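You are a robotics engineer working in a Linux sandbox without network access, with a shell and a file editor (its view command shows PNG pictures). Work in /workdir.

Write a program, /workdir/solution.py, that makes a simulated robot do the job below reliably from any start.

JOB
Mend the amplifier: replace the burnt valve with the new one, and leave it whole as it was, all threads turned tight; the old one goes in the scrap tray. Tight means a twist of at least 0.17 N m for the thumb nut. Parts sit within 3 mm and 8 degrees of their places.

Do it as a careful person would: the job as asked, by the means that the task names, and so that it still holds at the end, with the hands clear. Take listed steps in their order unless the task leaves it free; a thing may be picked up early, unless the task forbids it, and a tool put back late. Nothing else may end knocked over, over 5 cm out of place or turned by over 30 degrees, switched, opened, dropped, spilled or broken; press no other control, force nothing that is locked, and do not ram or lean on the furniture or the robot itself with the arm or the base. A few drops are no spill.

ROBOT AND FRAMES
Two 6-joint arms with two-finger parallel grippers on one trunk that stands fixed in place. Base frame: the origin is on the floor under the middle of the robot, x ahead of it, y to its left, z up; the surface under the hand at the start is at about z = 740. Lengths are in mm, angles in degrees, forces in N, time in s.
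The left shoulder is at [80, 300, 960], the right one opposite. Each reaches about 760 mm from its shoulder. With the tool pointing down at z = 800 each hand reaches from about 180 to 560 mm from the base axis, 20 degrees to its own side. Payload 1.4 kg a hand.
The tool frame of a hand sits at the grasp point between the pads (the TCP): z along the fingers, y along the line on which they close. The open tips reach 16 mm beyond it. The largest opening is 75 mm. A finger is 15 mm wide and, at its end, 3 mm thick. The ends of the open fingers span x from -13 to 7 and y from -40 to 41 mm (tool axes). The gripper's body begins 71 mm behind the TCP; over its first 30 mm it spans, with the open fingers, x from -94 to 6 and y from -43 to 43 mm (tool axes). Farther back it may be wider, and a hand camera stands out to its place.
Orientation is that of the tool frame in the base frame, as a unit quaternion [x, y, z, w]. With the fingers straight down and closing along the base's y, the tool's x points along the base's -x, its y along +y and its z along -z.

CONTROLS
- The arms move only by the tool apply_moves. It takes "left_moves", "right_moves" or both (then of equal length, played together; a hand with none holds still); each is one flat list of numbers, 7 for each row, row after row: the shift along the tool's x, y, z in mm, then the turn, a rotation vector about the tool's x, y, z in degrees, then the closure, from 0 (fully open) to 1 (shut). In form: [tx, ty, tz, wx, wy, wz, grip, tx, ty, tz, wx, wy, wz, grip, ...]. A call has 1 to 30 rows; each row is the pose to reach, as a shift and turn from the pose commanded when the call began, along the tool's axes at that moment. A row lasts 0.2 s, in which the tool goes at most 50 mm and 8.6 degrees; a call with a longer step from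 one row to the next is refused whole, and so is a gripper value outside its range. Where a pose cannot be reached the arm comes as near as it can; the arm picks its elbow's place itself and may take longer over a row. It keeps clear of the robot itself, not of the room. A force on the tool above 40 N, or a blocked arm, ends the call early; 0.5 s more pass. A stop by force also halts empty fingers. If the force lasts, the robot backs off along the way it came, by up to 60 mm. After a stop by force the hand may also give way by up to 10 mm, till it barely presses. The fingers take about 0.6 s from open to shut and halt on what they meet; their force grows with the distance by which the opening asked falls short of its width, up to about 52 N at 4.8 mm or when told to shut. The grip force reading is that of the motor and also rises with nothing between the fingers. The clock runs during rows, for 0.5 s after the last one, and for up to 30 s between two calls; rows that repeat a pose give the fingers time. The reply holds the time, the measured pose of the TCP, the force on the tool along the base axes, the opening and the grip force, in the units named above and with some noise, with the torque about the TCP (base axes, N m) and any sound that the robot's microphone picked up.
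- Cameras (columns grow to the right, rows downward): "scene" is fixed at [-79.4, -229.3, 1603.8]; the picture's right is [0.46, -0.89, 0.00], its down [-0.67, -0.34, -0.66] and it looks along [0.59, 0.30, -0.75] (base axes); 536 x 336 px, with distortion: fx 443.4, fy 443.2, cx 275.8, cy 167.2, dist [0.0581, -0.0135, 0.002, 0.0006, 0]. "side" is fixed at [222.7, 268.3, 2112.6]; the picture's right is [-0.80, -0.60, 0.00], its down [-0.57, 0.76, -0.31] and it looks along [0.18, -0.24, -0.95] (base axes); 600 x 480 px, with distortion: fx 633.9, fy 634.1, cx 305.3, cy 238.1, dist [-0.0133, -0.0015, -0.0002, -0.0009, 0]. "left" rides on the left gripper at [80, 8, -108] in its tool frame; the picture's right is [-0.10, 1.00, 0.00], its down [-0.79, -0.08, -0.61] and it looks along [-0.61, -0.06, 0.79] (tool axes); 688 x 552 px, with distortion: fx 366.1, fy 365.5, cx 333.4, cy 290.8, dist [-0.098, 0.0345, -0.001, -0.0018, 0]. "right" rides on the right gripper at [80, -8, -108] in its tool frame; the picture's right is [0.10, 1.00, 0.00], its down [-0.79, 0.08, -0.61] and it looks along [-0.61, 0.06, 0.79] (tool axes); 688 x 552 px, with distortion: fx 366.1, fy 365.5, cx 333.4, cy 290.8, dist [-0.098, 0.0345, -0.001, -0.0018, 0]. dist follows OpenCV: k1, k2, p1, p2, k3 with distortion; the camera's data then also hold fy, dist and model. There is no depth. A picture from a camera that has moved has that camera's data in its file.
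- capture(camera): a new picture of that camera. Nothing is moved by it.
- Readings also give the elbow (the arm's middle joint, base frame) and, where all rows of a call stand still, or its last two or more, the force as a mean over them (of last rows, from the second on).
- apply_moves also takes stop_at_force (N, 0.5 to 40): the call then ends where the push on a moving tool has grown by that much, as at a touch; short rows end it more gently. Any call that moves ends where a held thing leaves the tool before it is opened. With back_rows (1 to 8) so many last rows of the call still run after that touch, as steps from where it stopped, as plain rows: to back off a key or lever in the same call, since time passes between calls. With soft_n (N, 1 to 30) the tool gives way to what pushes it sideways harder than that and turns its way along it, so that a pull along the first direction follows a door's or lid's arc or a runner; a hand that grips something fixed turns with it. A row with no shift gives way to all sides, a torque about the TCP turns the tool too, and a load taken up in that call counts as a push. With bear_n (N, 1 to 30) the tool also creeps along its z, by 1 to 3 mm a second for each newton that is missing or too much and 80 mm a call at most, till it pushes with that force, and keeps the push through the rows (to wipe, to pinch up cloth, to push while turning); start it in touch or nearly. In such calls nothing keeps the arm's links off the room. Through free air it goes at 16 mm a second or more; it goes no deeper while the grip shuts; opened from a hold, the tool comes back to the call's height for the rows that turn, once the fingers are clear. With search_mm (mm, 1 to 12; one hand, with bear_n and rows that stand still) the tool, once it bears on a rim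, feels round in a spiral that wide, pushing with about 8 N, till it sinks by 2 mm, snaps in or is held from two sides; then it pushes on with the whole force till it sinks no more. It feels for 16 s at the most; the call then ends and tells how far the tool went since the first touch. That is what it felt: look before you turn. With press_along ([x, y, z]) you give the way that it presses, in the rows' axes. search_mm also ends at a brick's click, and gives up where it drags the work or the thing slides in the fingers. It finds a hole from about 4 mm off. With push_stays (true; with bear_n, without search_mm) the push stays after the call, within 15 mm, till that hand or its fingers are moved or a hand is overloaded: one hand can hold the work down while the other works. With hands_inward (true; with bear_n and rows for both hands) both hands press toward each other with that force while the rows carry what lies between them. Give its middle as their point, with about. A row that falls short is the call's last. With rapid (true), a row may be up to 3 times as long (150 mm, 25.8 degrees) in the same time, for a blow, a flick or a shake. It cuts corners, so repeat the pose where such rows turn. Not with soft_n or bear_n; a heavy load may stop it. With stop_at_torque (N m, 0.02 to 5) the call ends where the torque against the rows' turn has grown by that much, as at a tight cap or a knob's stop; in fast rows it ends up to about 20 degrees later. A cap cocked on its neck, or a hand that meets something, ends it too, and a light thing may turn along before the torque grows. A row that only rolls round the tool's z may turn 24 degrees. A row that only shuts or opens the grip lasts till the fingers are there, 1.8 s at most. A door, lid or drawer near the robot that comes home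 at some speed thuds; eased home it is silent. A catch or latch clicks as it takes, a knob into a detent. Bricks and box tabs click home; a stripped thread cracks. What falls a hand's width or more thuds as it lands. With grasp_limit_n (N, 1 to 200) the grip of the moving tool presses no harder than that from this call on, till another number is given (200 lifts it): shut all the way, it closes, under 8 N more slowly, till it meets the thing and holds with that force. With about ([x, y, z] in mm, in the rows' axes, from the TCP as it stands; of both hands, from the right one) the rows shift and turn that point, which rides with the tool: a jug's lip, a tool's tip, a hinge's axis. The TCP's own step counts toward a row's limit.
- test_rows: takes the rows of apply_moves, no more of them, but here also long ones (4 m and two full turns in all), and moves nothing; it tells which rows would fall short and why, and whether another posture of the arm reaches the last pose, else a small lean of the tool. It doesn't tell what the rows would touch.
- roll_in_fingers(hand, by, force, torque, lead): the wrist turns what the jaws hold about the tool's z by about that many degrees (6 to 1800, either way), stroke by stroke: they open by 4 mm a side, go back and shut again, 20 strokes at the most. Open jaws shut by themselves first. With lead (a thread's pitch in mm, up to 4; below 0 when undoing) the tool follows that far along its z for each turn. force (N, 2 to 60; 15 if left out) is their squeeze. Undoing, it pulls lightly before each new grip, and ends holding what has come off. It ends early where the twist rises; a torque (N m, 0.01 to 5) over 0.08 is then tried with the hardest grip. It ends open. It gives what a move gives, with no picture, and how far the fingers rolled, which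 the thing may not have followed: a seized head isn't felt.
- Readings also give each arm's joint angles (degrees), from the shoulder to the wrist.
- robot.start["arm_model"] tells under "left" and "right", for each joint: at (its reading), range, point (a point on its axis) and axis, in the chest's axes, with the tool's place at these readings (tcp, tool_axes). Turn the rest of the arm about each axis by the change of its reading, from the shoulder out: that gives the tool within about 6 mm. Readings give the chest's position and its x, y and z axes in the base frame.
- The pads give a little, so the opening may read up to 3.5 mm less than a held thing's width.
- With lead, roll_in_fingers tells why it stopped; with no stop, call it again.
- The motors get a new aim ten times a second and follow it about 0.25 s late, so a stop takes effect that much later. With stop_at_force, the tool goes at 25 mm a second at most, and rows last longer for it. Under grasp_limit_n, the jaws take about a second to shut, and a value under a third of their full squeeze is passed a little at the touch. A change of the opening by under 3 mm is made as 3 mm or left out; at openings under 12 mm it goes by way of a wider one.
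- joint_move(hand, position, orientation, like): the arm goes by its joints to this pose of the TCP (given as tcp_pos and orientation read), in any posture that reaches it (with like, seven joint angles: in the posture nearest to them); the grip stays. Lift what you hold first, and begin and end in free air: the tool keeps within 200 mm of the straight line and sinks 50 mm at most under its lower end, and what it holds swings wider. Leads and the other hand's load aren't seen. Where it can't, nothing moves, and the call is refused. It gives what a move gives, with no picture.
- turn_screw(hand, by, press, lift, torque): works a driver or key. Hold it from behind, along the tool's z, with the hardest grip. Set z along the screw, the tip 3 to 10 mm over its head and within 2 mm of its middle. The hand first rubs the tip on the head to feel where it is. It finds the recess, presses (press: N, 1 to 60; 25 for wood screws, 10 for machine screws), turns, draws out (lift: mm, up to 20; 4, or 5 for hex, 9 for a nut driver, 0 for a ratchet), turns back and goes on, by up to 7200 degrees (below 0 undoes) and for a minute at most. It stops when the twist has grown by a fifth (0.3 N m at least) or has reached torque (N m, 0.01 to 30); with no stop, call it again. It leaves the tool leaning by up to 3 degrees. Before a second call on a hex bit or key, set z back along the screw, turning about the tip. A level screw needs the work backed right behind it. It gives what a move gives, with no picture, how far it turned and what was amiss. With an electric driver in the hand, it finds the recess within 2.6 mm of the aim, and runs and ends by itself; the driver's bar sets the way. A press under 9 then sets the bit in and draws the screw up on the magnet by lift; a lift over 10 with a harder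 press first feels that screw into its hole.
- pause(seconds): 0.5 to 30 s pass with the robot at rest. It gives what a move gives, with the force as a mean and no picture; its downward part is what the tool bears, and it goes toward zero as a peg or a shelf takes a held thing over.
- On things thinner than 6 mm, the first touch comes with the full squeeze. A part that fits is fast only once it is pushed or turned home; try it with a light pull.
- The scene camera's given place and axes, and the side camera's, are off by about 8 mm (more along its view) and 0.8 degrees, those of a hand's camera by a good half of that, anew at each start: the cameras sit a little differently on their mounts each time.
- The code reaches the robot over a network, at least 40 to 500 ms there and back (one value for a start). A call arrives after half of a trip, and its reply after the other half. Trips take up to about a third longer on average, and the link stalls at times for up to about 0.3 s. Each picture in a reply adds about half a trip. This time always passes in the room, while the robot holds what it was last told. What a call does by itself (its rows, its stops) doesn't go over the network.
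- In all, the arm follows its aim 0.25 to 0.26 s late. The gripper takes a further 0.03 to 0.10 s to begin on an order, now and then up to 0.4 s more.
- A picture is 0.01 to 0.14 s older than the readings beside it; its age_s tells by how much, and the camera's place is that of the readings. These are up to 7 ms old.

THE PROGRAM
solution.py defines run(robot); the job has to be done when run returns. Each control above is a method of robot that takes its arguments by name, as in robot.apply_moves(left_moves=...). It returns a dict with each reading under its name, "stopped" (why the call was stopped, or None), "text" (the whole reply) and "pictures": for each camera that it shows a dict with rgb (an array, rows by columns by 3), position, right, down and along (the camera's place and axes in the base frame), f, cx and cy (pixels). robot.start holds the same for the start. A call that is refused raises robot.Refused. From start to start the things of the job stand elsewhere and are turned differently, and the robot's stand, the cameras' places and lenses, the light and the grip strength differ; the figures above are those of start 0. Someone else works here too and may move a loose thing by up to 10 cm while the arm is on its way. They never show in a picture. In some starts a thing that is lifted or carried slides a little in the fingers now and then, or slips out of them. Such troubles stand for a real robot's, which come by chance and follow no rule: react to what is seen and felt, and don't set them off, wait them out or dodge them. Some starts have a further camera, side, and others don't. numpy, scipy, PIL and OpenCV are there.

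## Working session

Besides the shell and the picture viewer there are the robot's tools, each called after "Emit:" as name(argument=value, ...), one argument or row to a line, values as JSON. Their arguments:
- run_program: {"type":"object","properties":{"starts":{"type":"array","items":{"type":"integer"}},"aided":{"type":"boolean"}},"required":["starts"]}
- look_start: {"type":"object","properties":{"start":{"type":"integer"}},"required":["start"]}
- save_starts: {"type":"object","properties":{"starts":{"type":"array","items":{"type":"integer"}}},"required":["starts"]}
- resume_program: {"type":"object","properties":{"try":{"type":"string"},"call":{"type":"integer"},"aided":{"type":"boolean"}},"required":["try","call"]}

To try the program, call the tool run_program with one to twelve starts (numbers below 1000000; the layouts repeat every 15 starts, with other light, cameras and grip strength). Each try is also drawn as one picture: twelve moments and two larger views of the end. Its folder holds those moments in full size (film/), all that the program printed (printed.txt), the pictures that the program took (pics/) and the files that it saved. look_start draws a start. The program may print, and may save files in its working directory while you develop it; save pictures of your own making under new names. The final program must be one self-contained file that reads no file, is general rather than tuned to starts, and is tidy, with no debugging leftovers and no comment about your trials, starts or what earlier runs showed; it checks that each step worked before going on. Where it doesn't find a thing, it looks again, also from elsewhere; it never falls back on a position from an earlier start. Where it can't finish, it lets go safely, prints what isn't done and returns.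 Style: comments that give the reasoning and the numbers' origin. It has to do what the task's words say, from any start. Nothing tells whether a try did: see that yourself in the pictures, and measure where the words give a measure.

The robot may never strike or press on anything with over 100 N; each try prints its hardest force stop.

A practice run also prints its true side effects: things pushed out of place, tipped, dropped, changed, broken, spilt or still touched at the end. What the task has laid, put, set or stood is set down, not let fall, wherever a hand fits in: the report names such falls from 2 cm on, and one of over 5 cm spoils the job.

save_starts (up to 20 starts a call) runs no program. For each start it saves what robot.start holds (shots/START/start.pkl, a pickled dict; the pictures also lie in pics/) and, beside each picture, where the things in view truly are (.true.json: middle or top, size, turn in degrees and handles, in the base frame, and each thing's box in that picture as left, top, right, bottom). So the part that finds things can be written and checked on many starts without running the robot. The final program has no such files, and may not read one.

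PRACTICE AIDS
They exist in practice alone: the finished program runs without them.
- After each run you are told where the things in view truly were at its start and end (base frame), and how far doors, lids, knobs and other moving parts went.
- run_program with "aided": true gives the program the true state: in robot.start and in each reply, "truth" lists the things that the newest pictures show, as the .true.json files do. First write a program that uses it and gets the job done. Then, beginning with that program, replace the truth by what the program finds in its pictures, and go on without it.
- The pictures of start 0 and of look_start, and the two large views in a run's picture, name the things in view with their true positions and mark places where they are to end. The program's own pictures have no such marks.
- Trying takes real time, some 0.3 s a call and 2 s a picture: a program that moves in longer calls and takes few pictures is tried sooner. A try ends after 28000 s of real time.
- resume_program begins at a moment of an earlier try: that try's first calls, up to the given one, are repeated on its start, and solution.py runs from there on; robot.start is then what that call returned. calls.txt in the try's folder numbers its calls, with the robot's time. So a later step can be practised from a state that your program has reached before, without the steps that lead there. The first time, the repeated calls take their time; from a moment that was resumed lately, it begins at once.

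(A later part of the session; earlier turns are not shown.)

```bash
cd /workdir && cat src/30_arm.py src/40_parts.py
```

```text
# ---------------------------------------------------------------- the arm

# Spheres round the moving parts; sizes are those of the task's text and of the hand's pictures.
# The shut finger on the +y side is a wedge: at each z of the tool, its far edge (x) and half its thickness.
FINGER_ROWS = [(14.5, -6, 1.5), (8, -10.5, 2.1), (0, -16, 2.7), (-10, -23, 3.5), (-20, -30, 5), (-32, -42, 6.7),
               (-46, -64, 8.7), (-60, -97, 11)]
FINGER_SPHERES = [((x, r, z), r) for z, far, r in FINGER_ROWS for x in np.linspace(6 - r, far + r, 4)]
# The hand and the arm: (frame of the chain, centre, radius).
ARM_SPHERES = ([(6, (x, y, -80), 17) for x in (-78, -56, -32, -8) for y in (-30, 0, 30)]
               + [(6, (-44, 0, z), 32) for z in (-105, -135, -166)]
               + [(6, (85, 0, -115), 21), (6, (50, 0, -113), 12), (6, (15, 0, -110), 12)]
               + [(3, (74, 0, 55), 42), (3, (0, 0, 0), 45), (3, (30, 0, 45), 38), (2, (0, 0, 0), 55)]
               + [(2, (x, 0, 60), 38) for x in (60, 120, 185)])
# What the hand's camera sees of a finger and of the rail behind it, as corners in the tool frame.
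FINGER_CORNERS = [(6, 0, 16), (6, 2.5, 16), (-5, 0, 16), (-5, 2.5, 16), (-50, 0, -40), (-90, 0, -61),
                  (-90, 24, -61), (4, 24, -61), (4, 0, -61), (4, 18, -38), (4, 0, -75), (4, 24, -75)]
FINGER_TIP = np.array([6.0, 1.8, 16.0])
FULL_OPENING = 75.0


def box_distance(points, pose, box):
    """Signed distance of points from a box."""
    p, spans = apply(inv(pose), points), np.reshape(box, (3, 2))
    d = np.maximum(spans[:, 0] - p, p - spans[:, 1])
    return norm(np.maximum(d, 0), axis=-1) + np.minimum(d.max(-1), 0)


def distance(points, obstacles):
    """Distance of points from the nearest of the obstacles (pose, box); what is beyond 120 mm doesn't matter."""
    least = np.full(points.shape[:-1], 120.0)
    for pose, box in obstacles:
        spans = np.reshape(box, (3, 2))
        offset = points - apply(pose, spans.mean(1))
        near = np.einsum("...i,...i->...", offset, offset) < (np.maximum(least, 0) + norm(np.diff(spans)) / 2) ** 2
        least[near] = np.minimum(least[near], box_distance(points[near], pose, box))
    return least


class Arm:
    """One arm.  Its readings are off by offsets of the joints, of its foot and of the hand, which
    are learnt from pictures; all poses that go in and out of this class are true ones."""

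    # Deviations of these offsets (six joints, foot, hand shift, hand turn) before any picture: the
    # task names 2 to 6 degrees for the hand, nearly all from the wrist.  The foot's yaw and level
    # place can't be told from the work's place, so they stay zero.
    UNKNOWN = np.array([0.01, 1, 1, 3, 3, 3, 0.01, 0.01, 6, 8, 8, 8, 0.5, 0.5, 0.5])
    # Play of the gears: a joint trails its motor by this much.
    BACKLASH = np.array([0.24, 0.08, 0.03, 0.03, 0.08, 0.1])
    # N m for a radian between aim and joint; they agree with the sag under the cage's weight.
    STIFFNESS = np.array([80, 80, 80, 10, 10, 10.0])
    # Stick and slip make a joint's smallest moves this uncertain.
    JERK = np.array([0.1, 0.2, 0.25, 0.1, 0.08, 0.06])

    def __init__(self, robot, hand):
        self.robot, self.hand = robot, hand
        self.errors = np.zeros(15)
        self.trail = np.zeros(6)
        self.heard = ""    # the sounds since this was last emptied
        self.read(robot.start)
        self.aim, self.sent = self.q.copy(), None    # sent: the aim with the effort, if it is known
        self.effort = np.zeros(3), np.zeros(3)       # force that the tool is to exert, and where in it
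        self.closure = 0.0
        self.load = []    # spheres (centre, radius) of what is held, in the tool frame
        self.given_mount = inv(self.reading) @ View(robot.start["pictures"][hand]).pose
        self.mount = self.given_mount.copy()    # the camera as seen from the real fingers
        # Friction stops each joint this far short of its aim, going down and going up.
        self.dead = np.array([[0.5, 1.2, 0.85, 0.9, 0.75, 0.75]] * 2)

    # -- readings and the error model

    def read(self, reply):
        side, key = SIDE[self.hand], self.hand + "_"
        j = reply[key + "joint angles"]
        joints = np.array([-side * j[0], j[1], j[3] - 90, j[4], side * (j[5] - 90), -side * j[6]])
        self.reading = frame(reply[key + "tcp_pos"], Rotation.from_quat(reply[key + "orientation"]).as_matrix())
        # The joints are rounded to 0.1 degree, which is up to a millimetre at the tool; its place is
        # read to 0.1 mm.  Least squares gets the best of both.
        model = forward(self.hand, joints)
        weight = 0.03 / np.array([0.1, 0.1, 0.1, 0.05, 0.05, 0.05])
        A = tool_slopes(self.hand, joints) * weight[:, None]
        q = joints + np.linalg.solve(A.T @ A + np.eye(6), A.T @ (weight * motion_of(self.reading @ inv(model), model[:3, 3])))
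        if hasattr(self, "q"):
            self.trail = np.clip(self.trail - (q - self.q), -self.BACKLASH, self.BACKLASH)
        self.q, self.reply = q, reply
        self.opening = reply[key + "opening"]
        self.twist = reply[key + "wrist_torque"][2]    # about the vertical, N m
        self.heard += str(reply.get("heard") or "")

    def camera_pose(self, q, errors):
        return (frame(errors[6:9]) @ forward(self.hand, q + errors[:6])
                @ frame(errors[9:12], rot(*errors[12:])) @ self.given_mount)

    def hand_offset(self):
        return frame(self.errors[9:12], rot(*self.errors[12:])) @ self.given_mount @ inv(self.mount)

    def pose_at(self, q):
        return self.camera_pose(q, self.errors) @ inv(self.mount)

    @property
    def joints(self):
        return self.q + self.trail

    @property
    def pose(self):
        return self.pose_at(self.joints)

    def joints_for(self, poses):
        flange = frame(-self.errors[6:9]) @ np.asarray(poses) @ inv(self.hand_offset())
        return inverse(self.hand, flange) - self.errors[:6]

    def look(self):
        """A picture from the hand, placed by the error model, with the hand itself masked."""
        reply = self.robot.capture(camera=self.hand)
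        self.heard += str(reply.get("heard") or "")
        view = View(reply["pictures"][self.hand])
        view.pose = self.camera_pose(self.joints, self.errors)
        pose = self.pose
        for side in (1, -1):
            corners = (np.array(FINGER_CORNERS) + (0, self.opening / 2 + self.closure * 1.5, 0)) * (1, side, 1)
            cv2.fillConvexPoly(view.hidden, cv2.convexHull(np.int32(view.project(apply(pose, corners)))), 1)
        rail = view.project(apply(pose, [(-70, -45, -64), (-70, 45, -64), (0, -45, -62), (0, 45, -62)]))
        view.hidden[int(rail[2:, 1].min()) - 8:] = 1
        margin = 7 if (self.mount != self.given_mount).any() else 45
        view.hidden = cv2.dilate(view.hidden, np.ones((margin, margin), np.uint8))
        return view

    # -- clearance

    def spheres(self, q, opening=None, load=None):
        """Centres (poses x spheres x 3) and radii of the fingers, the arm and the load."""
        half = (self.opening if opening is None else opening) / 2
        parts = [(6, (x, side * (y + half), z), r) for (x, y, z), r in FINGER_SPHERES for side in (1, -1)]
        parts += ARM_SPHERES + [(6, c, r) for c, r in (self.load if load is None else load)]
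        frames = frame(self.errors[6:9]) @ chain(self.hand, np.atleast_2d(q) + self.errors[:6])
        frames[:, 6] = frames[:, 6] @ self.hand_offset()
        index, centres, radii = (np.array(part) for part in zip(*parts))
        spread = np.zeros((len(index), 7, 4))
        spread[np.arange(len(index)), index] = np.c_[centres, np.ones(len(index))]
        return spread.reshape(-1, 28) @ frames[:, :, :3].swapaxes(2, 3).reshape(-1, 28, 3), radii

    def gaps(self, q, obstacles, opening=None, load=None):
        """Gap of each sphere to the obstacles (pose, box) and the table, for each set of joint angles."""
        q = np.atleast_2d(q)
        reached = slack(q) > 1
        centres, radii = self.spheres(q[reached], opening, load)
        gaps = np.full((len(q), len(radii)), -99.0)
        gaps[reached] = np.minimum(distance(centres, obstacles), centres[..., 2] - TABLE) - radii
        return gaps

    def clearance(self, q, obstacles, opening=None):
        return self.gaps(q, obstacles, opening).min(1)

    def merit(self, poses, obstacles, opening):
        """How good poses are to work in: 1 with room to spare; 0 or less with the finger tips 1.5 mm
        from an obstacle, the rest of the fingers 3 mm, the arm 7 mm, or a joint 3 degrees from its limit."""
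        q = self.joints_for(poses).reshape(-1, 6)
        gaps = np.split(self.gaps(q, obstacles, opening, []), [len(FINGER_SPHERES), 2 * len(FINGER_SPHERES)], 1)
        spare = [(gaps[0].min(1) - 1.5) / 2.5, (gaps[1].min(1) - 3) / 4, (gaps[2].min(1) - 7) / 7, (slack(q) - 3) / 5]
        return 1 - np.exp(-np.maximum(spare, -3)).sum(0).reshape(np.shape(poses)[:-2])

    def route(self, goal, obstacles, gap):
        """Joint waypoints to the goal: straight if that is clear, else by the shortest of many detours."""
        start = np.clip(self.q, LOW + 1.5, HIGH - 1.5)
        ends = self.clearance(np.array([start, goal]), obstacles)

        def clear(a, b, first, last):
            # Near its ends a way need not be clearer than these ends are.
            count = int(np.abs(b - a).max() / 2.5) + 2
            s = np.linspace(0, 1, count)
            need = np.minimum.reduce([gap + 0 * s, first - 2 + 1.2 * s * count, last - 2 + 1.2 * (1 - s) * count])
            return (self.clearance(a + s[:, None] * (b - a), obstacles) >= need).all()

        if clear(start, goal, *ends):
            return [goal]
        rng = np.random.default_rng(0)
        weight = np.array([1.5, 1.5, 1.2, 0.7, 0.6, 0.4])
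        vias = (start + rng.random((1500, 1)) * (goal - start)
                + rng.normal(size=(1500, 6)) / weight * rng.uniform(4, 30, (1500, 1)))
        vias = vias[self.clearance(vias, obstacles) > gap + 5]
        vias = vias[np.argsort(norm((vias - start) * weight, axis=1) + norm((vias - goal) * weight, axis=1))]
        outward, inward = [], []
        for via in vias[:150].tolist() + vias[150::4].tolist():
            via = np.array(via)
            out, back = clear(start, via, ends[0], 99), clear(via, goal, 99, ends[1])
            if out and back:
                return [via, goal]
            outward += [via] * int(out)
            inward += [via] * int(back)
        for a in outward[:25]:
            for b in inward[:25]:
                if clear(a, b, 99, 99):
                    return [a, b, goal]
        raise Trouble("no clear way for the arm")

    # -- moving

    def with_effort(self, aim):
        """The joints are springs: set off from the aim by this much, they exert the effort."""
        force, point = self.effort
        torques = np.degrees(tool_slopes(self.hand, aim, point)[:3]).T @ force / 1000
        return np.clip(aim + np.degrees(torques / self.STIFFNESS), LOW + 0.6, HIGH - 0.6)

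    def send(self, aims, **options):
        """Play joint aims, one a row.  Steps that are too long for a row are split."""
        if self.sent is None:
            self.renew_aim()
        poses, last = [], self.sent
        for aim in map(self.with_effort, aims):
            count = 1
            while True:
                part = forward(self.hand, np.linspace(last, aim, count + 1))
                steps = inv(part[:-1]) @ part[1:]
                if norm(steps[:, :3, 3], axis=1).max() < 40 and norm(rotvec(steps), axis=1).max() < 8.3:
                    break
                count += 1
            poses += list(part[1:])
            last = aim
        origin = forward(self.hand, self.sent)
        for first in range(0, len(poses), 30):
            steps = inv(origin) @ np.array(poses[first:first + 30])
            rows = np.c_[steps[:, :3, 3], rotvec(steps), np.full(len(steps), self.closure)]
            self.read(self.robot.apply_moves(**{self.hand + "_moves": rows.ravel().tolist()}, **options))
            origin = poses[first:first + 30][-1]
            if self.reply["stopped"] or "out of reach" in self.reply["text"]:
                self.aim, self.sent = self.q.copy(), None
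                raise Trouble("the arm stopped: %s" % (self.reply["stopped"] or "out of reach"))
        self.aim, self.sent = aims[-1], last

    def renew_aim(self):
        """Rows count from the last aim, which is unknown at the start and after a stop: set it anew."""
        here = forward(self.hand, self.q)
        self.sent = self.q.copy()
        self.read(self.robot.joint_move(hand=self.hand, position=here[:3, 3].tolist(),
                                        orientation=Rotation.from_matrix(here[:3, :3]).as_quat().tolist(),
                                        like=self.reply[self.hand + "_joint angles"]))

    @property
    def middle(self):
        """The aim, counted from the joints, that just bears the arm's weight."""
        return (self.dead[1] - self.dead[0]) / 2

    def lead(self, way):
        """How far the aim has to run ahead of joints that move the given way (-1 to 1 each)."""
        return way * np.where(way > 0, self.dead[1], self.dead[0])

    def run_joints(self, path, learn=True, **options):
        """Follow joint angles, with the aim ahead by the friction."""
        path = np.asarray(path)
        if not (slack(path) > -1).all():
            raise Trouble("a pose is out of reach")
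        steps = np.diff(np.vstack([self.joints, path]), axis=0)
        way, trail, aims = np.zeros(6), self.trail, []
        for q, step in zip(path, steps):
            way = np.clip(way + step / 0.12, -1, 1)
            trail = np.clip(trail - step, -self.BACKLASH, self.BACKLASH)
            aims.append(q - trail + self.lead(way))
        before = self.q
        self.send(aims + aims[-1:] * 2, **options)
        if learn:
            for j in np.flatnonzero((np.abs(way) == 1) & (way * (self.q - before) > 0.5)):
                short = np.clip(way[j] * (self.aim[j] - self.q[j]), 0, 2.2)
                self.dead[int(way[j] > 0), j] += 0.25 * (short - self.dead[int(way[j] > 0), j])

    def travel(self, goal, obstacles, gap=15):
        """Go to a pose through free air."""
        goal = self.joints_for(goal)
        if slack(goal) < 0:
            raise Trouble("a pose is out of reach")
        for q in self.route(goal, obstacles, gap):
            # The last bit is taken slowly, so that the joints don't coast past it.
            near = q - (q - self.joints) * min(0.5, 1.5 / max(np.abs(q - self.joints).max(), 1e-6))
            self.run_joints([near, q])

    def follow(self, poses, **options):
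        self.run_joints(self.joints_for(poses), **options)

    def line(self, goal, step=8.0, **options):
        """Go straight to a pose, step mm a row."""
        far = max(norm(goal[:3, 3] - self.pose[:3, 3]) / step, norm(rotvec(goal @ inv(self.pose))) / (0.6 * step))
        self.follow(blend(self.pose, goal, int(far) + 1), **options)

    def approach(self, goal, point=(0, 0, 0), **tolerances):
        """Go straight to a pose near other things.  On a long way the joints may run some
        millimetres past their aim, so the last 6 mm are a move of their own."""
        way = goal[:3, 3] - self.pose[:3, 3]
        if norm(way) > 9:
            self.line(frame(-6 * unit(way)) @ goal)
        self.line(goal, step=2)
        return self.settle(goal, point, **tolerances)

    def settle(self, goal, point=(0, 0, 0), level=0.4, height=1.6, turn=1.0, tries=8):
        """Nudge the tool onto a pose, till the given point of it is within the tolerances."""
        weight = 1 / np.array([level, level, height, turn, turn, turn])
        boost = np.zeros((2, 6))
        for attempt in range(tries + 1):
            miss = weight * motion_of(goal @ inv(self.pose), apply(self.pose, point))
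            if attempt == tries or max(norm(miss[:2]), abs(miss[2]), norm(miss[3:])) < 1:
                break
            # Each joint that moves adds its own jerk, so take the set that is likely to end nearest.
            J = tool_slopes(self.hand, self.q, point) * weight[:, None]
            plans = []
            for bits in range(1, 64):
                A = J * (bits >> np.arange(6) & 1)
                step = np.linalg.solve(A.T @ A + np.diag(0.1 * (A * A).sum(0) + 1e-6), A.T @ miss)
                plans.append((norm(miss - A @ step) ** 2 + norm(A * self.JERK) ** 2, step))
            step = min(plans, key=lambda plan: plan[0])[1]
            way, before = np.sign(step.round(4)), self.q
            step = step + np.abs(way) * (self.trail + way * self.BACKLASH)
            # A steady aim makes a joint stick and then jump.  A push of two rows moves it by about
            # 0.6 of what the push has beyond the friction, and can be as small as needed.
            side = (way > 0).astype(int), np.arange(6)
            push = np.where(way, step / 0.6 + self.lead(way) + way * boost[side], self.middle)
            self.send([before + push] * 2 + [before + step + self.middle] * 2)
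            boost[side] += 0.8 * np.clip(way * (before + step - self.q), -0.3, 0.3)
        LOG("  settle", attempt, miss / weight)
        return attempt < tries

    def relax(self):
        """Take the aim back to where the joints are, so that they push on nothing."""
        self.send([self.q + self.middle])

    def open_to(self, opening):
        self.closure = float(np.clip(1 - opening / FULL_OPENING, 0, 1))
        self.send([self.aim])

    def grip(self, force):
        """Shut with a limited force; returns the opening."""
        self.closure = 1.0
        self.send([self.q + self.middle] * 2, grasp_limit_n=force)
        return self.opening


# ---------------------------------------------------------------- the parts
# The amplifier's frame: origin on the floor under the middle socket, x to the right as one faces the
# knobs, y to the back.  All sizes were measured in hand-camera pictures.

DECK = 796.0
CHASSIS = [("red", (-130, 130, -38, 102, 748, 794)), ("cream", (-122.5, 122.5, -38.5, -38, 751.5, 791)),
           ("dark", (-111, -33.3, 58, 86, DECK, 857.5)), ("dark", (40.3, 104, 58, 86, DECK, 845.5)),
           ("steel", (4, 72, 14.8, DECK, 846)),
           (None, (-102, -42, 46, 98, DECK, 850)), (None, (48, 96, 46, 98, DECK, 840)),
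           (None, (0, 20, -53, -38, 765, 785)), (None, (48, 68, -53, -38, 765, 785))]
# Under the cage: two posts that end in studs, three sockets with a dot in front, two sound valves.
STUD_X = 101.0
STUD_TOP = 905.0
STUD_LEAD, THREAD = 8.5, 6.5    # a nut slides this far down a stud, and is then screwed down this far
SOCKET = 799.0
INSIDE = ([("steel", (x, 0, r, z0, z1)) for x in (-STUD_X, STUD_X) for r, z0, z1 in ((4.5, DECK, 888), (3, 888, STUD_TOP))]
          + [("white", (x, 0, 18, DECK, SOCKET)) for x in (-60, 0, 60)]
          + [("white", (x, -22, 1.8, DECK, DECK + 0.1)) for x in (-60, 0, 60)]
          + [(None, (-60, 0, 15.5, SOCKET, 857)), (None, (60, 0, 17, SOCKET, 867))])
# Flat tops of the transformers, where the nuts wait.
NUT_RESTS = [(-95, 72, 857.5), (-49, 72, 857.5), (55, 72, 845.5), (90, 72, 845.5)]

# The cage's frame is the amplifier's when it is in place.
CAGE_TOP = 890.0
HANDLE = np.array([0, 0, 918.0])
CAGE = [("dark", (-113, 113, -31, 31, DECK, CAGE_TOP)), (None, (-45, 45, -5.5, 5.5, CAGE_TOP, 924))]
SLOTS = [("slot", (s * x - 1.8, s * x + 1.8, -19, 19, CAGE_TOP, CAGE_TOP + 0.1))
         for s in (-1, 1) for x in (4, 12, 20, 28, 52, 60, 68, 76, 84)]

# A nut's frame is at the foot of its hub.
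NUT = [("brass", (0, 0, 11.85, 5.5, 13.7)), ("bore", (0, 0, 3.25, 13.7, 13.8))]
NUT_HEAD = np.array([0, 0, 10.5])

CLOSED = CHASSIS + CAGE + [("brass", (x, 0, 11.85, CAGE_TOP + 5.5, CAGE_TOP + 13.7)) for x in (-STUD_X, STUD_X)]

# A valve's frame is at the bottom of its base, z toward the dome, the white line on the -y side.
SPIGOT, PINS = 14.0, 11.0
VALVE_MIDDLE = np.array([0, 0, 32.0])
VALVE_FOOT = [("black", (0, 0, 15.5, 0, 17)), ("black", (0, 0, 3.9, -SPIGOT, 0))]
NEW_VALVE = VALVE_FOOT + [("glass", (0, 0, 14.2, 17, 68)), (None, (0, 0, 12, 68, 77))]
BURNT_VALVE = VALVE_FOOT + [("bore", (0, 0, 14.2, 17, 64)), ("milk", (0, 0, 14.2, 64, 67)),
                            ("milk", (0, 0, 13, 67, 70.5)), ("milk", (0, 0, 10.5, 70.5, 74)), ("milk", (0, 0, 6, 74, 77))]

# The block with a hole in which a valve can stand, and the scrap tray.
STAND_TOP = 760.0
STAND = [("ply", (-28, 28, -28, 28, TABLE, STAND_TOP)), ("hole", (0, 0, 10.5, STAND_TOP, STAND_TOP + 0.1))]
TRAY_SIZE = np.array([85.0, 130.0])
TRAY_FLOOR, TRAY_RIM = 744.0, 766.0
TRAY = ([(None, (x, x + 3, -65, 65, TABLE, TRAY_RIM)) for x in (-42.5, 39.5)]
        + [(None, (-42.5, 42.5, y, y + 3, TABLE, TRAY_RIM)) for y in (-65, 62)]
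        + [(None, (-42.5, 42.5, -65, 65, TABLE + 1, TRAY_FLOOR))])

# Of each thing: its solids; the point about which it is fitted; the spacing of its edge points; the
# least share of them that a true match finds; and, if it is carried, the spheres that stand for it,
# its weight, its width in the fingers, the opening with which they come to it and the axis of the
# round part that they grip.
VALVE = dict(middle=VALVE_MIDDLE, step=1.5, least=0.2, weight=0.4, width=28.5, opening=36, axle=(VALVE_MIDDLE, UP),
             spheres=[((0, 0, -5), 10)] + [((0, 0, z), 15.5) for z in (9, 27, 45, 63)])
MODELS = {
    "chassis": dict(solids=CHASSIS + INSIDE, middle=(0, 0, 830), step=2.5, least=0.2),
    "cage": dict(solids=CAGE + SLOTS, middle=(0, 0, 880), step=3.0, least=0.3, weight=2.85, width=9.5, opening=32,
                 axle=(HANDLE, (1, 0, 0)),
                 spheres=[((x, y, z), 14) for x in np.linspace(-103, 103, 8) for y in (-20, 20) for z in (808, 843, 880)]),
    "nut": dict(solids=NUT, middle=NUT_HEAD, step=1.5, least=0.3, weight=0.3, width=23, opening=36,
                axle=(NUT_HEAD, UP), spheres=[((0, 0, 9), 12)]),
    "new valve": dict(solids=NEW_VALVE, **VALVE),
    "burnt valve": dict(solids=BURNT_VALVE, **VALVE),
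    "stand": dict(solids=STAND, middle=(0, 0, STAND_TOP), step=2.0, least=0.15),
    "tray": dict(solids=TRAY, middle=(0, 0, TRAY_RIM), step=3.0),
}


class Thing(Body):
    """A body that the arm has to keep clear of."""

    def __init__(self, name, pose=None):
        self.name = name
        self.__dict__.update(MODELS[name])
        super().__init__(self.solids, pose, self.step)

    def boxes(self):
        sizes = [s if len(s) == 6 else (s[0] - s[2], s[0] + s[2], s[1] - s[2], s[1] + s[2], s[3], s[4])
                 for _, s in self.solids]
        return [(self.pose, s) for s in sizes if s[5] - s[4] > 3]

    def load(self, grasp):
        """Its spheres in the tool frame; grasp is its pose there."""
        return [(apply(grasp, centre), radius) for centre, radius in self.spheres]

    def room(self, poses, obstacles):
        """Its gap to the obstacles in each of the poses."""
        centres, radii = (np.array(part) for part in zip(*self.spheres))
        points = centres @ poses[..., :3, :3].swapaxes(-1, -2) + poses[..., None, :3, 3]
        return (distance(points, obstacles) - radii).min(-1)


def lying(x, y, yaw):
    """A valve on the table, its dome toward yaw.  The base is wider than the glass, so the dome is lower."""
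    return frame((x, y, TABLE + 15.3), rot(z=yaw) @ rot(y=91.4)) @ frame(-VALVE_MIDDLE)


def not_wood(light, red, yellow):
    return red + yellow < -0.5


# How a thing is sought on the table: its pose at a place, its footprint and height, the turns that
# differ, and its colour (by brightness, red over green, green over blue, each less that of the wood).
SOUGHT = {
    "new valve": (lying, (-32, 36, -14, 14), 15, range(0, 360, 6), not_wood),
    "burnt valve": (lying, (-32, 36, -14, 14), 15, range(0, 360, 6), lambda light, red, yellow: (red + yellow < -0.4) | (light < -0.4)),
    "cage": (lambda *place: placed(*place, TABLE - DECK), (-113, 113, -31, 31), 70, range(0, 180, 4), not_wood),
    "stand": (placed, (-28, 28, -28, 28), 15, range(0, 90, 8), lambda light, red, yellow: (red < -0.1) & (yellow - red > 0.08) & (light > 0)),
}
```

```bash
cd /workdir && sed -n 1,330p src/50_job.py
```

```text
# ---------------------------------------------------------------- finding things

def search(view, spots, model, footprint, share, turns, cell, spread, others=()):
    """The best fit (x, y, yaw, quality) of model(x, y, yaw) on the table, or None.  It is tried in all
    turns wherever spots of its colour cover the given share of its footprint."""
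    low = np.array([50.0, -850.0])
    grid = np.histogram2d(*spots[:, :2].T, bins=[np.arange(low[0], 950, cell), np.arange(low[1], 850, cell)])[0]
    grid = (grid > 0).astype(np.float32)
    half = int(1.3 * np.abs(footprint).max() / cell) + 1
    tried = []
    for yaw in turns:
        corners = apply(placed(0, 0, yaw), [(footprint[i], footprint[j], 0) for i, j in ((0, 2), (1, 2), (1, 3), (0, 3))])
        kernel = np.zeros((2 * half + 1, 2 * half + 1), np.float32)
        cv2.fillConvexPoly(kernel, np.int32(corners[:, 1::-1] / cell + half + 0.5), 1)
        cover = cv2.filter2D(grid, -1, kernel / kernel.sum(), borderType=cv2.BORDER_CONSTANT)
        cells = np.argwhere(cover > share)
        # Places that lie near each other share one outline.
        for block in np.unique(cells // 28, axis=0):
            places = low + cell * (cells[(cells // 28 == block).all(1)] + 0.5)
            middle = places.mean(0)
            outline = Outline(view, model(*middle, yaw), border=100)
            if len(outline.points) > 12:
                pixels = view.project(outline.points + np.c_[places - middle, 0 * places[:, 0]][:, None])
                blur = 2 if cell * view.K[0, 0] < 4 * norm(outline.points[0] - view.eye) else 4
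                score = view.edge_score(pixels, outline.gradients(), blur) / np.sqrt(len(outline.points))
                tried.append((score.max(), *places[score.argmax()], yaw))
    fits = []
    for _, x, y, yaw in sorted(tried, reverse=True)[:8]:
        bodies = model(x, y, yaw)
        pivot = Outline(view, bodies, border=100).points.mean(0)
        found = fit(view, bodies, spread, pivot, others)
        if found:
            pose = found.motion @ placed(x, y, yaw)
            # With little of the outline in view, a good match means little.
            quality = found.support / max(found.seen.sum(), 0.6 * len(Outline(view, bodies, border=300).points), 12)
            fits.append((quality, *apply(pose, pivot[2] * UP)[:2], bearing(pose[:2, 0]), found))
    if not fits:
        return None
    quality, x, y, yaw, found = max(fits, key=lambda f: f[0])
    SHOW("search", view, found)
    return x, y, yaw, quality


def find_amplifier(view, solids):
    """Its chassis is the only large dark red thing.  The camera may be off by 8 mm and 0.8 degrees."""
    f = view.features
    red = (f[..., 1] - 0.9 * f[..., 2] > 0.35) & (view.hidden == 0)
    red = cv2.morphologyEx(red.astype(np.uint8), cv2.MORPH_OPEN, np.ones((2, 2), np.uint8))
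    if not red.any():
        return None
    found = search(view, view.at_height(np.argwhere(red)[:, ::-1], DECK - 10),
                   lambda *place: [Body(solids, placed(*place), 7.0)], (-135, 135, -43, 107), 0.08,
                   range(0, 360, 6), 7.0, [8, 8, 8, 0.8, 0.8, 3])
    return found if found and found[3] > 0.22 else None


def yellow(view):
    return (view.features[..., 2] - view.features[..., 1] > 0.5) & (view.hidden == 0)


def find_tray(view):
    """It is yellow.  Its footprint lies inside its silhouette both at the height of its rim and at that
    of its foot; if that comes out too small, a part of it is hidden."""
    mask = cv2.morphologyEx(yellow(view).astype(np.uint8), cv2.MORPH_OPEN, np.ones((3, 3), np.uint8))
    for contour in cv2.findContours(mask, cv2.RETR_EXTERNAL, cv2.CHAIN_APPROX_SIMPLE)[0]:
        if cv2.contourArea(contour) > 1500:
            rim, foot = (np.float32(view.at_height(cv2.convexHull(contour), z)[:, :2]) for z in (TRAY_RIM, TABLE + 3))
            area, footprint = cv2.intersectConvexConvex(rim, foot)
            if area > 0:
                (x, y), sides, yaw = cv2.minAreaRect(footprint)
                LOG("  tray", x, y, np.array(sides), yaw, area)
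                if np.abs(np.sort(sides) - TRAY_SIZE).max() < 7 and area > 0.85 * TRAY_SIZE.prod():
                    return placed(x, y, yaw + 90 * (sides[0] > sides[1]))
    return None


def finger_tips(arm, views):
    """The camera's place relative to the open fingers, or None.  In the mean of many pictures the
    background blurs to an even tone, and the two dark tips stand out."""
    grey = np.mean([view.rgb.mean(2) for view in views], 0).astype(np.float32)
    view = views[0]
    tips = [(FINGER_TIP + (0, FULL_OPENING / 2, 0)) * (1, side, 1) for side in (-1, 1)]
    pixels = []
    for u, v in view.project(apply(view.pose @ inv(arm.given_mount), tips)).astype(int):
        patch = cv2.resize(grey[v - 45:v + 55, u - 50:u + 50], None, fx=4, fy=4, interpolation=cv2.INTER_CUBIC)
        level = (np.percentile(patch[-40:], 10) + np.median(patch[:80])) / 2
        for _ in range(3):
            count, labels = cv2.connectedComponents((patch < level).astype(np.uint8))
            if count < 2:
                return None
            rows, columns = np.nonzero(labels == 1 + np.bincount(labels[-1], minlength=count)[1:].argmax())
            top = rows.min()
            middle = columns[rows < top + 12].mean()
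            if not (24 < top < 370 and 12 < middle < 388):
                return None
            c = int(middle)
            level = (np.median(patch[top - 20:top - 8, c - 12:c + 12]) + np.median(patch[top + 14:top + 28, c - 4:c + 4])) / 2
        pixels.append((u - 50 + (middle + 0.5) / 4 - 0.5, v - 45 + top / 4 - 0.5))
    rays = view.rays(pixels) @ view.pose[:3, :3] @ arm.given_mount[:3, :3].T
    a, b = rays * np.linalg.lstsq(np.c_[-rays[0], rays[1]], tips[1] - tips[0], rcond=None)[0][:, None]
    mount = frame((tips[0] + tips[1] - a - b) / 2, arm.given_mount[:3, :3])
    LOG("tips", np.array(pixels).ravel(), b - a, mount[:3, 3] - arm.given_mount[:3, 3], mount[:3, 3] - (frame(arm.errors[9:12], rot(*arm.errors[12:])) @ arm.given_mount)[:3, 3])
    if norm(b - a - tips[1] + tips[0]) < 1.6 and norm(mount[:3, 3] - arm.given_mount[:3, 3]) < 30:
        return mount
    return None


def sides_shown(pose, eyes):
    """Which degrees round a valve's base, counted from the model's line, face each eye well enough."""
    x, y, z = apply(inv(pose), np.atleast_2d(eyes)).T
    aside = np.abs(wrap(np.degrees(np.arctan2(x, -y))[:, None] - np.arange(360)))
    return (aside < 58) & (z < 2.5 * np.hypot(x, y))[:, None]


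def white_line(view, pose):
    """The turn about its axis that brings the model's line onto that of a valve (or None), and
    the degrees at which it would have shown."""
    angles = np.radians(np.arange(360.0))
    normals = np.c_[np.sin(angles), -np.cos(angles), 0 * angles]
    pixels = view.project(apply(pose, 15.8 * normals[:, None] + np.arange(4, 14.0)[:, None] * UP))
    shown = sides_shown(pose, view.eye)[0] & view.shows(pixels).all(1)
    grey = np.median(view.sample(view.smooth, pixels).mean(2), 1)
    # The line is 2 mm or 8 degrees wide with black on both sides; the sheen of lamps is much wider.
    sides = np.maximum(np.roll(grey, 10), np.roll(grey, -10))
    ridge = np.log((grey + 10) / (sides + 10)) * (np.roll(shown, 8) | np.roll(shown, -8))
    peak = int(ridge.argmax())
    LOG("  line", peak, ridge[peak], shown.sum(), shown[peak])
    if ridge[peak] < 0.3:
        return None, shown
    around = np.arange(peak - 9, peak + 10)
    weights = np.maximum(grey[around % 360] - (grey[peak] + sides[peak]) / 2, 0)
    return float(wrap(weights @ around / weights.sum())), shown


def backed(poses, by=45.0):
    """Tool poses drawn back from a grip, half along the fingers and half up."""
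    poses = np.array(poses)
    poses[..., :3, 3] += by * unit(UP - poses[..., :3, 2])
    return poses


def turned(pose, step):
    """A pose in all turns about its own z."""
    return np.asarray(pose)[..., None, :, :] @ np.array([placed(0, 0, yaw) for yaw in np.arange(0, 360, step)])


class Job:
    def __init__(self, robot):
        self.robot = robot
        self.arms = {hand: Arm(robot, hand) for hand in SIDE}
        self.arm = None
        self.amp, self.room = None, None      # the amplifier's pose: now, and as it was first found
        self.things = []                      # those whose place is known
        self.chassis, self.cage, self.stand, self.tray = map(Thing, ("chassis", "cage", "stand", "tray"))
        self.old, self.new, *self.nuts = map(Thing, ("burnt valve", "new valve", "nut", "nut"))
        self.held, self.grasp = None, None    # the thing in the hand and its pose in the tool frame
        self.seats = []                       # where it came from and where it is going
        self.seen_pose = None                 # its pose as the last picture showed it
        self.unseen = np.ones(360, bool)      # degrees round the new valve where its line may yet be
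        self.rng = np.random.default_rng(0)
        # Points of the table round the amplifier (in its frame), and which of them were seen bare.
        self.ground = np.mgrid[-420:420:6, -360:230:6, TABLE:TABLE + 1].reshape(3, -1).T
        self.bare = np.zeros(len(self.ground), bool)

    # -- the room

    def obstacles(self, *but):
        """Boxes: the other arm, the robot's stand and mast, the leaflet, the wall and the things."""
        idle = next(arm for arm in self.arms.values() if arm is not self.arm)
        centres, radii = idle.spheres(idle.q)
        low, high = (centres[0] - radii[:, None]).min(0), (centres[0] + radii[:, None]).max(0)
        boxes = [(np.eye(4), np.c_[low, high].ravel()), (np.eye(4), (-150, 140, -450, 450, 0, 900)),
                 (np.eye(4), (-120, 40, -60, 60, 0, 1800)),
                 (self.room, (-400, 700, 200, 600, TABLE, 1020)), (self.room, (-900, -400, -900, 600, 0, 2000))]
        if not self.things:
            boxes.append((self.amp, (-130, 130, -53, 102, TABLE, 915)))
        elif self.cage not in self.things:
            boxes.append((self.room, (-900, 900, -900, 900, 0, TABLE + 128)))
        return boxes + [box for thing in self.things if thing not in (self.held, *but) for box in thing.boxes()]

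    def travel(self, goal):
        """Go through free air, above whatever small things lie about."""
        self.arm.travel(goal, self.obstacles() + [(self.room, (-900, 900, -900, 900, 0, TABLE + 20))])

    @property
    def socket(self):
        return raised(self.amp, SOCKET)

    @property
    def hole(self):
        """That of the block in which a valve can stand."""
        return raised(self.stand.pose, STAND_TOP)

    def stud(self, side):
        return self.amp @ frame((side * STUD_X, 0, CAGE_TOP))

    def outward(self, place):
        return bearing(place[:2] - shoulder(self.arm.hand)[:2])

    # -- looking

    def look(self):
        if self.held:
            self.held.pose = self.arm.pose @ self.grasp
        return self.arm.look()

    def in_sight(self, eye, points, *but):
        others = [thing for thing in self.things if thing not in but]
        return cast(others, eye, unit(points - eye))[0] > norm(points - eye, axis=1) - 3

    def view_of(self, target, thing=None, reach=(170, 260), worth=None):
        """A picture of a place, from as nearly above as the arm allows, or from where a function of
        the camera's place is greatest (it must be above 0)."""
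        arm, poses = self.arm, []
        for yaw, pitch, lean, far in self.rng.uniform((-115, -40, -35, reach[0]), (115, 45, 35, reach[1]), (1500, 4)):
            R = attitude(self.outward(target) + yaw, pitch, lean) @ arm.mount[:3, :3]
            poses.append(frame(target - far * unit(R @ (0, -0.42, 1)), R))    # above the finger tips
        eyes, poses = np.array(poses)[:, :3, 3], poses @ inv(arm.mount)
        q = arm.joints_for(poses)
        score = worth(eyes) if worth else np.degrees(np.arcsin(unit(eyes - target)[:, 2]))
        good = np.flatnonzero((slack(q) > 4) & (arm.clearance(q, self.obstacles()) > 25)
                              & (poses[:, 2, 3] > TABLE + 70) & (score > 0))
        for i in good[np.argsort(0.1 * np.abs(q[good] - arm.q).max(1) - score[good])]:
            if self.in_sight(eyes[i], target + 25 * np.array([heading(a) for a in (0, 90, 180, 270)]), thing).all():
                self.travel(poses[i])
                return self.look()
        raise Trouble("no place to look from")

    def match(self, view, things, spread, pivot, axes=np.eye(3)):
        """The fit of the things to a picture, or None.  spread: how far they may be off, along and about the axes."""
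        others = [thing for thing in self.things if thing not in things]
        found = fit(view, things, np.kron(np.eye(2), axes) * spread, pivot, others, aloft=self.held in things)
        LOG("  match", things[0].name, found and (round(found.quality, 2), round(found.support), motion_of(found.motion, np.array(pivot)), round(found.shift, 1)))
        SHOW("match", view, found)
        return found if found and found.quality >= things[0].least and found.support >= 10 else None

    def correction(self, view, things, spread, pivot):
        """The motion from where the things are thought to be to where they are seen."""
        if not (found := self.match(view, things, spread, pivot)):
            raise Trouble("the %s is not where it should be" % things[0].name, things[0])
        return found.motion

    def refit(self, view, thing, shift, turn):
        """Correct the pose of a thing that rests on something."""
        spread = [shift, shift, 0.8, 0.2, 0.2, turn]
        thing.pose = self.correction(view, [thing], spread, apply(thing.pose, thing.middle)) @ thing.pose

    def open_table(self, view, *but):
        """Which ground points a picture shows, and their colour features less those of the wood."""
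        points = apply(self.room, self.ground)
        pixels = view.project(points)
        seen = view.shows(pixels) & (unit(points - view.eye) @ view.pose[:3, 2] > 0.6) & (norm(points - view.eye, axis=1) < 520)
        seen[seen] = self.in_sight(view.eye, points[seen], *but)
        if seen.sum() < 100:
            raise Trouble("the table is hidden")
        colours = view.sample(view.features, pixels[seen])
        warmth = colours[:, 1] + colours[:, 2]
        return seen, colours - np.median(colours[warmth >= np.percentile(warmth, 40)], 0)

    def note_bare(self, view):
        seen, tint = self.open_table(view)
        # Shade and sheen change the wood's brightness and fade it, but keep its hue.
        self.bare[seen] = (np.abs(tint[:, 1] - tint[:, 2]) < 0.3) & (np.abs(tint[:, 1] + tint[:, 2]) < 0.62)

    def spot(self, view, thing):
        """Seek a thing all over the table in a picture; returns its pose or None."""
        if thing.name == "tray":
            return find_tray(view)
        seen, tint = self.open_table(view, thing)
        pose, footprint, height, turns, coloured = SOUGHT[thing.name]
        spots = apply(self.room, self.ground[seen][coloured(*tint.T)])
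        # What is seen in front of the table lies nearer to the camera.
        spots += (view.eye - spots) * height / (view.eye[2] - TABLE)
        found = search(view, spots, lambda *place: [Body(thing.solids, pose(*place), 4.0)], footprint, 0.2, turns, 5.0,
                       [4, 4, 1, 0.2, 0.2, 4], [other for other in self.things if other is not thing])
        LOG("  spot", thing.name, found and (apply(inv(self.amp), (*found[:2], 0))[:2], round(wrap(found[2] - bearing(self.amp[:2, 0]))), round(found[3], 2)))
        return pose(*found[:3]) if found and found[3] > max(thing.least, 0.22) else None

    def sweep_table(self):
        """Pictures of the table round the amplifier."""
        for x, y in ((-200, -80), (-230, 80), (-40, -130), (-300, -150), (-130, -220), (110, -170), (-330, 30), (-190, 160)):
            try:
                view = self.view_of(apply(self.room, (x, y, TABLE + 15)), reach=(240, 330))
                self.note_bare(view)
            except Trouble:
                continue
            yield view

    def forget(self, thing):
        self.things = [other for other in self.things if other is not thing]

    def find(self, *missing):
        """Seek things all over the table."""
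        for view in self.sweep_table():
            for thing in missing:
                if thing not in self.things and (pose := self.spot(view, thing)) is not None:
                    thing.pose = pose
                    self.things.append(thing)
            if all(thing in self.things for thing in missing):
                return
        raise Trouble("the %s is nowhere to be seen" % next(t.name for t in missing if t not in self.things))

    def locate(self, thing):
        """Measure from near where a loose thing is now; it may have been moved or have fallen."""
        for _ in range(4):
            expected = apply(thing.pose, thing.middle)
            if thing not in self.things:
                expected[2] = TABLE + 15
            view = self.view_of(expected, thing, (200, 280))
            self.forget(thing)
            if (pose := self.spot(view, thing)) is None:
                self.find(thing)
                continue
            thing.pose = pose
            self.things.append(thing)
            if norm((apply(pose, thing.middle) - expected)[:2]) < 25:
                return
        raise Trouble("the %s can't be made out" % thing.name)

    def on_amplifier(self, thing):
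        return box_distance(apply(thing.pose, thing.middle), self.amp, (-130, 130, -38, 102, DECK, 930)) < 0

    def shift_amplifier(self, pose):
        """Correct its pose, and that of all that is on it."""
        for thing in self.things:
            if thing is not self.held and self.on_amplifier(thing):
                thing.pose = pose @ inv(self.amp) @ thing.pose
        self.amp = pose
```

```bash
cd /workdir && sed -n 331,600p src/50_job.py
```

```text
    def near_chassis(self, view, pivot):
        """The amplifier's pose as it appears from the arm's present posture."""
        things = [self.cage, self.chassis] if self.seated(self.cage, self.amp) else [self.chassis]
        if not (found := self.match(view, things, [1.5, 1.5, 1.2, 0.2, 0.2, 0.3], apply(self.amp, pivot))):
            raise Trouble("the amplifier is not where it should be", self.chassis)
        return found.motion @ self.amp

    def locate_amplifier(self):
        view = self.view_of(apply(self.amp, (0, 20, 925)), reach=(150, 230))
        found = find_amplifier(view, CHASSIS + (CAGE if self.seated(self.cage, self.amp) else INSIDE))
        LOG("  amp again", found, self.amp[:2, 3])
        if found and norm(found[:2] - self.amp[:2, 3]) > 6:
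            self.shift_amplifier(placed(*found[:3]))
        self.shift_amplifier(self.near_chassis(view, (0, 0, 850)))

    def seated(self, thing, seat):
        """Is it known to stand in or on this seat, in whatever turn?"""
        off = apply(inv(seat), thing.pose[:3, 3])
        return (thing in self.things and thing is not self.held and between(thing.pose[:3, 2], UP) < 10
                and norm(off[:2]) < 6 and abs(off[2]) < 16)

    def free_places(self, thing, places):
        """The gap round a thing in each of some places on the table, to obstacles and to what isn't bare."""
        # A single cell that looks odd among bare ones is grain.
        bare = self.bare.reshape(len(np.unique(self.ground[:, 0])), -1).astype(np.uint8)
        gaps = 6 * cv2.distanceTransform(np.pad(cv2.medianBlur(bare, 3), 1), cv2.DIST_L2, 5)
        centres, radii = (np.array(part) for part in zip(*thing.spheres))
        points = np.einsum("nij,sj->nsi", (inv(self.room) @ places)[:, :2], np.c_[centres, np.ones(len(radii))])
        cells = np.clip(np.int32((points - self.ground[0, :2]) / 6 + 1.5), 0, np.array(gaps.shape) - 1)
        return np.minimum((gaps[cells[..., 0], cells[..., 1]] - radii).min(1), thing.room(places, self.obstacles(thing)))

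    # -- choosing grips

    def rate(self, poses, thing, lift):
        """Merit of tool poses for taking or leaving a thing, with the ways back from there and up."""
        merit, obstacles = np.where(poses[..., 2, 2] < -0.3, 1.0, -9.0), self.obstacles(thing)
        for way in (poses, backed(poses), raised(poses, lift)):
            good = merit > -1
            if good.any():
                merit[good] = np.minimum(merit[good], self.arm.merit(way[good], obstacles, thing.opening))
        return merit

    def best_place(self, thing, grasp, places, lift, costs=0.0):
        """Of the places (arranged in any shape) for a thing that is held so, the best with its merit."""
        merit = self.rate(places @ inv(grasp), thing, lift) - costs
        best = np.unravel_index(merit.argmax(), merit.shape)
        return merit[best], places[best]

    def best_hold(self, thing, holds, hold_costs, places, lifts, place_costs=0.0):
        """The best way to take a thing so that it can be put in one of the places, and its merit.
        holds: tool poses in the thing's frame; those in one row serve equally well for the places."""
        taking = self.rate(thing.pose @ holds, thing, lifts[0])
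        best = -9.0, None
        for row in np.argsort(hold_costs - taking.max(1))[:40]:
            if taking[row].max() - hold_costs[row] <= max(best[0], -1):
                break
            hold = holds[row, taking[row].argmax()]
            putting = self.best_place(thing, inv(hold), places, lifts[1], place_costs)[0]
            best = max(best, (min(taking[row].max(), putting) - hold_costs[row], hold), key=lambda b: b[0])
        LOG("  hold", thing.name, best[0], best[1] is not None and (best[1][:3, 3], best[1][:3, 2]))
        return best

    # -- handling

    def take(self, thing, centred=True):
        """Note that a thing is in the fingers.  Its round part then lies midway between the pads."""
        grasp = inv(self.arm.pose) @ thing.pose
        point, axis = apply(grasp, thing.axle[0]), grasp[:3, :3] @ thing.axle[1]
        point = point - axis * (point @ axis)
        square = np.degrees(np.cross(axis, unit(axis * (1, 0, 1))))
        self.held, self.grasp = thing, motion(centred * np.r_[0, -point[1], 0, square], point) @ grasp
        self.arm.load = thing.load(self.grasp)
        self.press(-thing.weight)

    def press(self, force):
        """From the next move on, push the held thing down (or draw it up) with this force."""
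        self.arm.effort = -force * UP, apply(self.grasp, self.held.middle)

    def let_go(self):
        self.held.pose = self.arm.pose @ self.grasp
        self.press(0)
        self.arm.relax()
        self.arm.open_to(self.held.opening)
        self.held, self.arm.load = None, []

    def rise(self, height, step=8.0):
        self.arm.line(raised(self.arm.pose, height), step, learn=False)

    def back_off(self):
        """Draw the open hand away from what it has let go, as far as the joints allow."""
        here = self.arm.pose
        for goal in (backed(here), raised(here, 35), backed(here, 25), raised(here, 20), backed(here, 10)):
            if slack(self.arm.joints_for(blend(here, goal, 5))).min() > 0:
                return self.arm.line(goal, learn=False)

    def pick(self, thing, hold, force, turn=2.0):
        arm = self.arm
        arm.open_to(thing.opening)
        self.travel(backed(thing.pose @ hold))
        self.refit(self.look(), thing, 2, turn)
        arm.approach(thing.pose @ hold, level=1.0, height=1.5, turn=1.5, tries=5)
        width = arm.grip(force)
        LOG("  grip", thing.name, width)
        if abs(width - thing.width) > 3.5:
            raise Trouble("the fingers missed the %s" % thing.name, thing)
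        self.take(thing)
        self.seats = [thing.pose]

    def check_grasp(self, plain=5):
        """See that the held thing lies in the fingers as it did.  It can only slide and turn between
        the pads.  One picture tells depth poorly, so a change counts only if it shows plainly."""
        thing, view, pose = self.held, self.look(), self.arm.pose
        if abs(self.arm.opening - thing.width) > 3.5:
            raise Trouble("the %s has slipped out of the fingers" % thing.name, thing)
        found = self.match(view, [thing], [3, 0.7, 3, 0.7, 4, 0.7], pose[:3, 3], pose[:3, :3])
        LOG("  truth", TRUE(self, thing))
        self.seen_pose = found.motion @ thing.pose if found else thing.pose
        if found and found.shift > plain:
            thing.pose = self.seen_pose
            self.take(thing, centred=plain > 0)
        return view

    def lower(self, place, force=2.0, within=5.0):
        """Bring the held thing straight down till it rests on its place."""
        for force in (force, 2 * force):
            self.press(force)
            self.rise(-2 - max(self.height_over(place), 0), step=2)
            LOG("  lower", motion_of(self.arm.pose @ self.grasp @ inv(place), place[:3, 3]), self.arm.reply[self.arm.hand + "_contact_force"], TRUE(self, self.held))
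            if self.height_over(place) < 1.5:
                return
        if self.height_over(place) > within:
            raise Trouble("the %s doesn't come down" % self.held.name)

    def set_down(self, place):
        """Put the held thing on something flat."""
        self.seats.append(place)
        self.travel(raised(place, 30) @ inv(self.grasp))
        self.check_grasp()
        self.arm.approach(raised(place, 5) @ inv(self.grasp), level=1.2, height=2.5, turn=1.5, tries=3)
        self.lower(place, within=12)
        self.let_go()
        self.back_off()

    def insert(self, seat, entry, tip, play=1.2, turn=1.0):
        """Feel the held thing into or onto its seat, which its tip first meets from entry mm above.
        The fits take it from about 1.2 mm off, and pictures and joints are each good to about that.
        So it is tried with a light touch, each time where the seat is then most likely to be."""
        arm, point = self.arm, apply(self.grasp, tip)
        self.seats.append(seat)
        cells = np.mgrid[-5:5.1:0.25, -5:5.1:0.25].reshape(2, -1).T
        chance, drift = np.exp(-(cells ** 2).sum(1) / (2 * 1.3 ** 2)), np.zeros(2)

        def offset():
            return apply(arm.pose, point) - apply(seat, tip)

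        for attempt in range(24):
            aim = cells[chance.argmax()] - drift
            arm.approach(frame((*aim, entry + 3)) @ seat @ inv(self.grasp), point, level=0.6, height=1.6, turn=turn, tries=4)
            # A plain drop leaves the joints at rest that could carry the tip sideways.
            start = offset()
            self.rise(entry - 2.5 - start[2], step=1.5)
            landed = offset()
            self.press(2.5)
            self.rise(-4, step=2)
            LOG("  peck", aim, start, landed, offset(), rotvec(arm.pose @ self.grasp @ inv(seat)), TRUE(self, self.held))
            if offset()[2] < entry - 3.5:
                return
            for place in (landed, offset()):
                chance *= 1 - 0.7 * np.exp(-((cells - place[:2]) ** 2).sum(1) / (2 * (0.72 * play) ** 2))
            drift += 0.4 * ((landed - start)[:2] - drift)
            self.press(-self.held.weight)
            self.rise(4, step=2)
        raise Trouble("the %s doesn't go in" % self.held.name)

    def push(self, force):
        """Press the held thing down on what it has entered, leaving it free to follow sideways."""
        self.press(force)
        self.rise(-3, step=1)

    def height_over(self, place):
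        return (self.arm.pose @ self.grasp - place)[2, 3]

    # -- getting to know the place

    def find_work(self):
        """The amplifier's rough place, from the fixed cameras or else from those of the hands."""
        for arm in self.arms.values():
            arm.sent = arm.q    # unknown, but near enough for a move that is a plain shift
            arm.line(raised(arm.pose, 985 - arm.pose[2, 3]), step=25, learn=False)
            arm.sent = None
        fixed = [camera for camera in self.robot.start["pictures"] if camera not in SIDE]
        found = [find_amplifier(View(self.robot.capture(camera=camera)["pictures"][camera]), CLOSED) for camera in fixed]
        for arm in self.arms.values():
            for yaw in (0, -35, -70):
                if not any(found):
                    arm.line(frame((280, 300 * SIDE[arm.hand], 1010), attitude(yaw * SIDE[arm.hand], 45)), step=25)
                    found.append(find_amplifier(arm.look(), CLOSED))
        LOG("amp", found)
        if not any(found):
            raise Trouble("the amplifier is nowhere to be seen")
        self.amp = self.room = placed(*max(filter(None, found), key=lambda f: f[3])[:3])
        self.arm = min(self.arms.values(), key=lambda arm: norm(shoulder(arm.hand)[:2] - self.amp[:2, 3]))

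    def calibrate(self):
        """Learn the arm's errors and the amplifier's place together, from pictures in varied postures."""
        arm, rough = self.arm, self.amp
        deviation = np.r_[arm.UNKNOWN, 18, 18, 3]
        # What no offset explains (flex and play) is about half a millimetre and 0.13 degrees.
        scatter = np.diag(np.array([0.5, 0.5, 0.6, 0.13, 0.13, 0.15]) ** 2)
        pivot = np.array([0, 0, 860.0])

        def seen_amp(q, x):
            return inv(arm.camera_pose(q, x[:15])) @ rough @ placed(*x[15:])

        def slopes(q, x):
            back = inv(seen_amp(q, x))
            return np.transpose([motion_of(back @ seen_amp(q, x + d), pivot) for d in 0.01 * np.eye(18)]) / 0.01

        x, covariance, sightings, views = np.zeros(18), np.diag(deviation ** 2), [], []
        rng = np.random.default_rng(0)
        for number in range(16):
            if len(sightings) >= 9 and (mount := finger_tips(arm, views)) is not None:
                arm.mount = mount
                self.room = self.chassis.pose = self.cage.pose = self.amp
                self.old.pose = self.socket
                for nut, side in zip(self.nuts, (1, -1)):
                    nut.pose = self.stud(side)
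                self.things = [self.chassis, self.cage, self.old, *self.nuts]
                return
            # Of some postures that show the amplifier above the fingers, take the one that tells most.
            poses = []
            for _ in range(500):
                out = bearing(self.amp[:2, 3] - shoulder(arm.hand)[:2])
                R = attitude(out + rng.uniform(-95, 95), rng.uniform(-5, 45), rng.uniform(-30, 30)) @ arm.mount[:3, :3]
                ray = R @ (rng.uniform(-0.15, 0.15), rng.uniform(-0.45, -0.3), 1)
                eye = apply(self.amp, (rng.uniform(-40, 40), 15, 850)) - rng.uniform(190, 260) * ray
                poses.append(frame(eye, R) @ inv(arm.mount))
            qs, gap = arm.joints_for(poses), 30 if sightings else 55
            good = np.flatnonzero((arm.clearance(qs, self.obstacles()) > gap) & (slack(qs) > 5)
                                  & ((poses @ arm.mount)[:, 2, 3] > 960))[:25]
            gains = [np.linalg.slogdet((J := slopes(qs[i], x)) @ covariance @ J.T + scatter)[1]
                     - 0.002 * np.abs(qs[i] - arm.q).max() for i in good]
            arm.travel(poses[good[np.argmax(gains)]], self.obstacles(), gap - 5)
            view, q = arm.look(), arm.joints
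            views.append(view)
            # Fit in the amplifier's frame, where the pose's uncertainty is known.
            view.pose = inv(seen_amp(q, x))
            J = slopes(q, x)
            spread = np.linalg.cholesky(J @ covariance @ J.T + 4 * scatter)
            found = fit(view, [Body(CLOSED + SLOTS)], spread, pivot)
            LOG("cal", q.round(), found and (round(found.quality, 2), round(found.support), found.z))
            SHOW("cal", view, found)
            if not found or found.quality < 0.3 or found.support < 60:
                continue
            sightings.append((q, seen_amp(q, x) @ found.motion, inv(inv(found.information + 1e-3 * np.eye(6)) + scatter)))
            for _ in range(3):
                H, g = np.diag(deviation ** -2.0), -x / deviation ** 2
                for q, seen, weight in sightings:
                    J, miss = slopes(q, x), motion_of(inv(seen_amp(q, x)) @ seen, pivot)
                    weight = weight / (1 + miss @ weight @ miss / 30) if len(sightings) > 3 else weight
                    H, g = H + J.T @ weight @ J, g + J.T @ weight @ miss
                covariance = inv(H)
                x = x + covariance @ g
            arm.errors, self.amp = x[:15], rough @ placed(*x[15:])
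            LOG("   x", x, np.array([motion_of(inv(seen_amp(q, x)) @ seen, pivot) for q, seen, _ in sightings]).std(0))
        raise Trouble("could not measure the arm against the amplifier")
```

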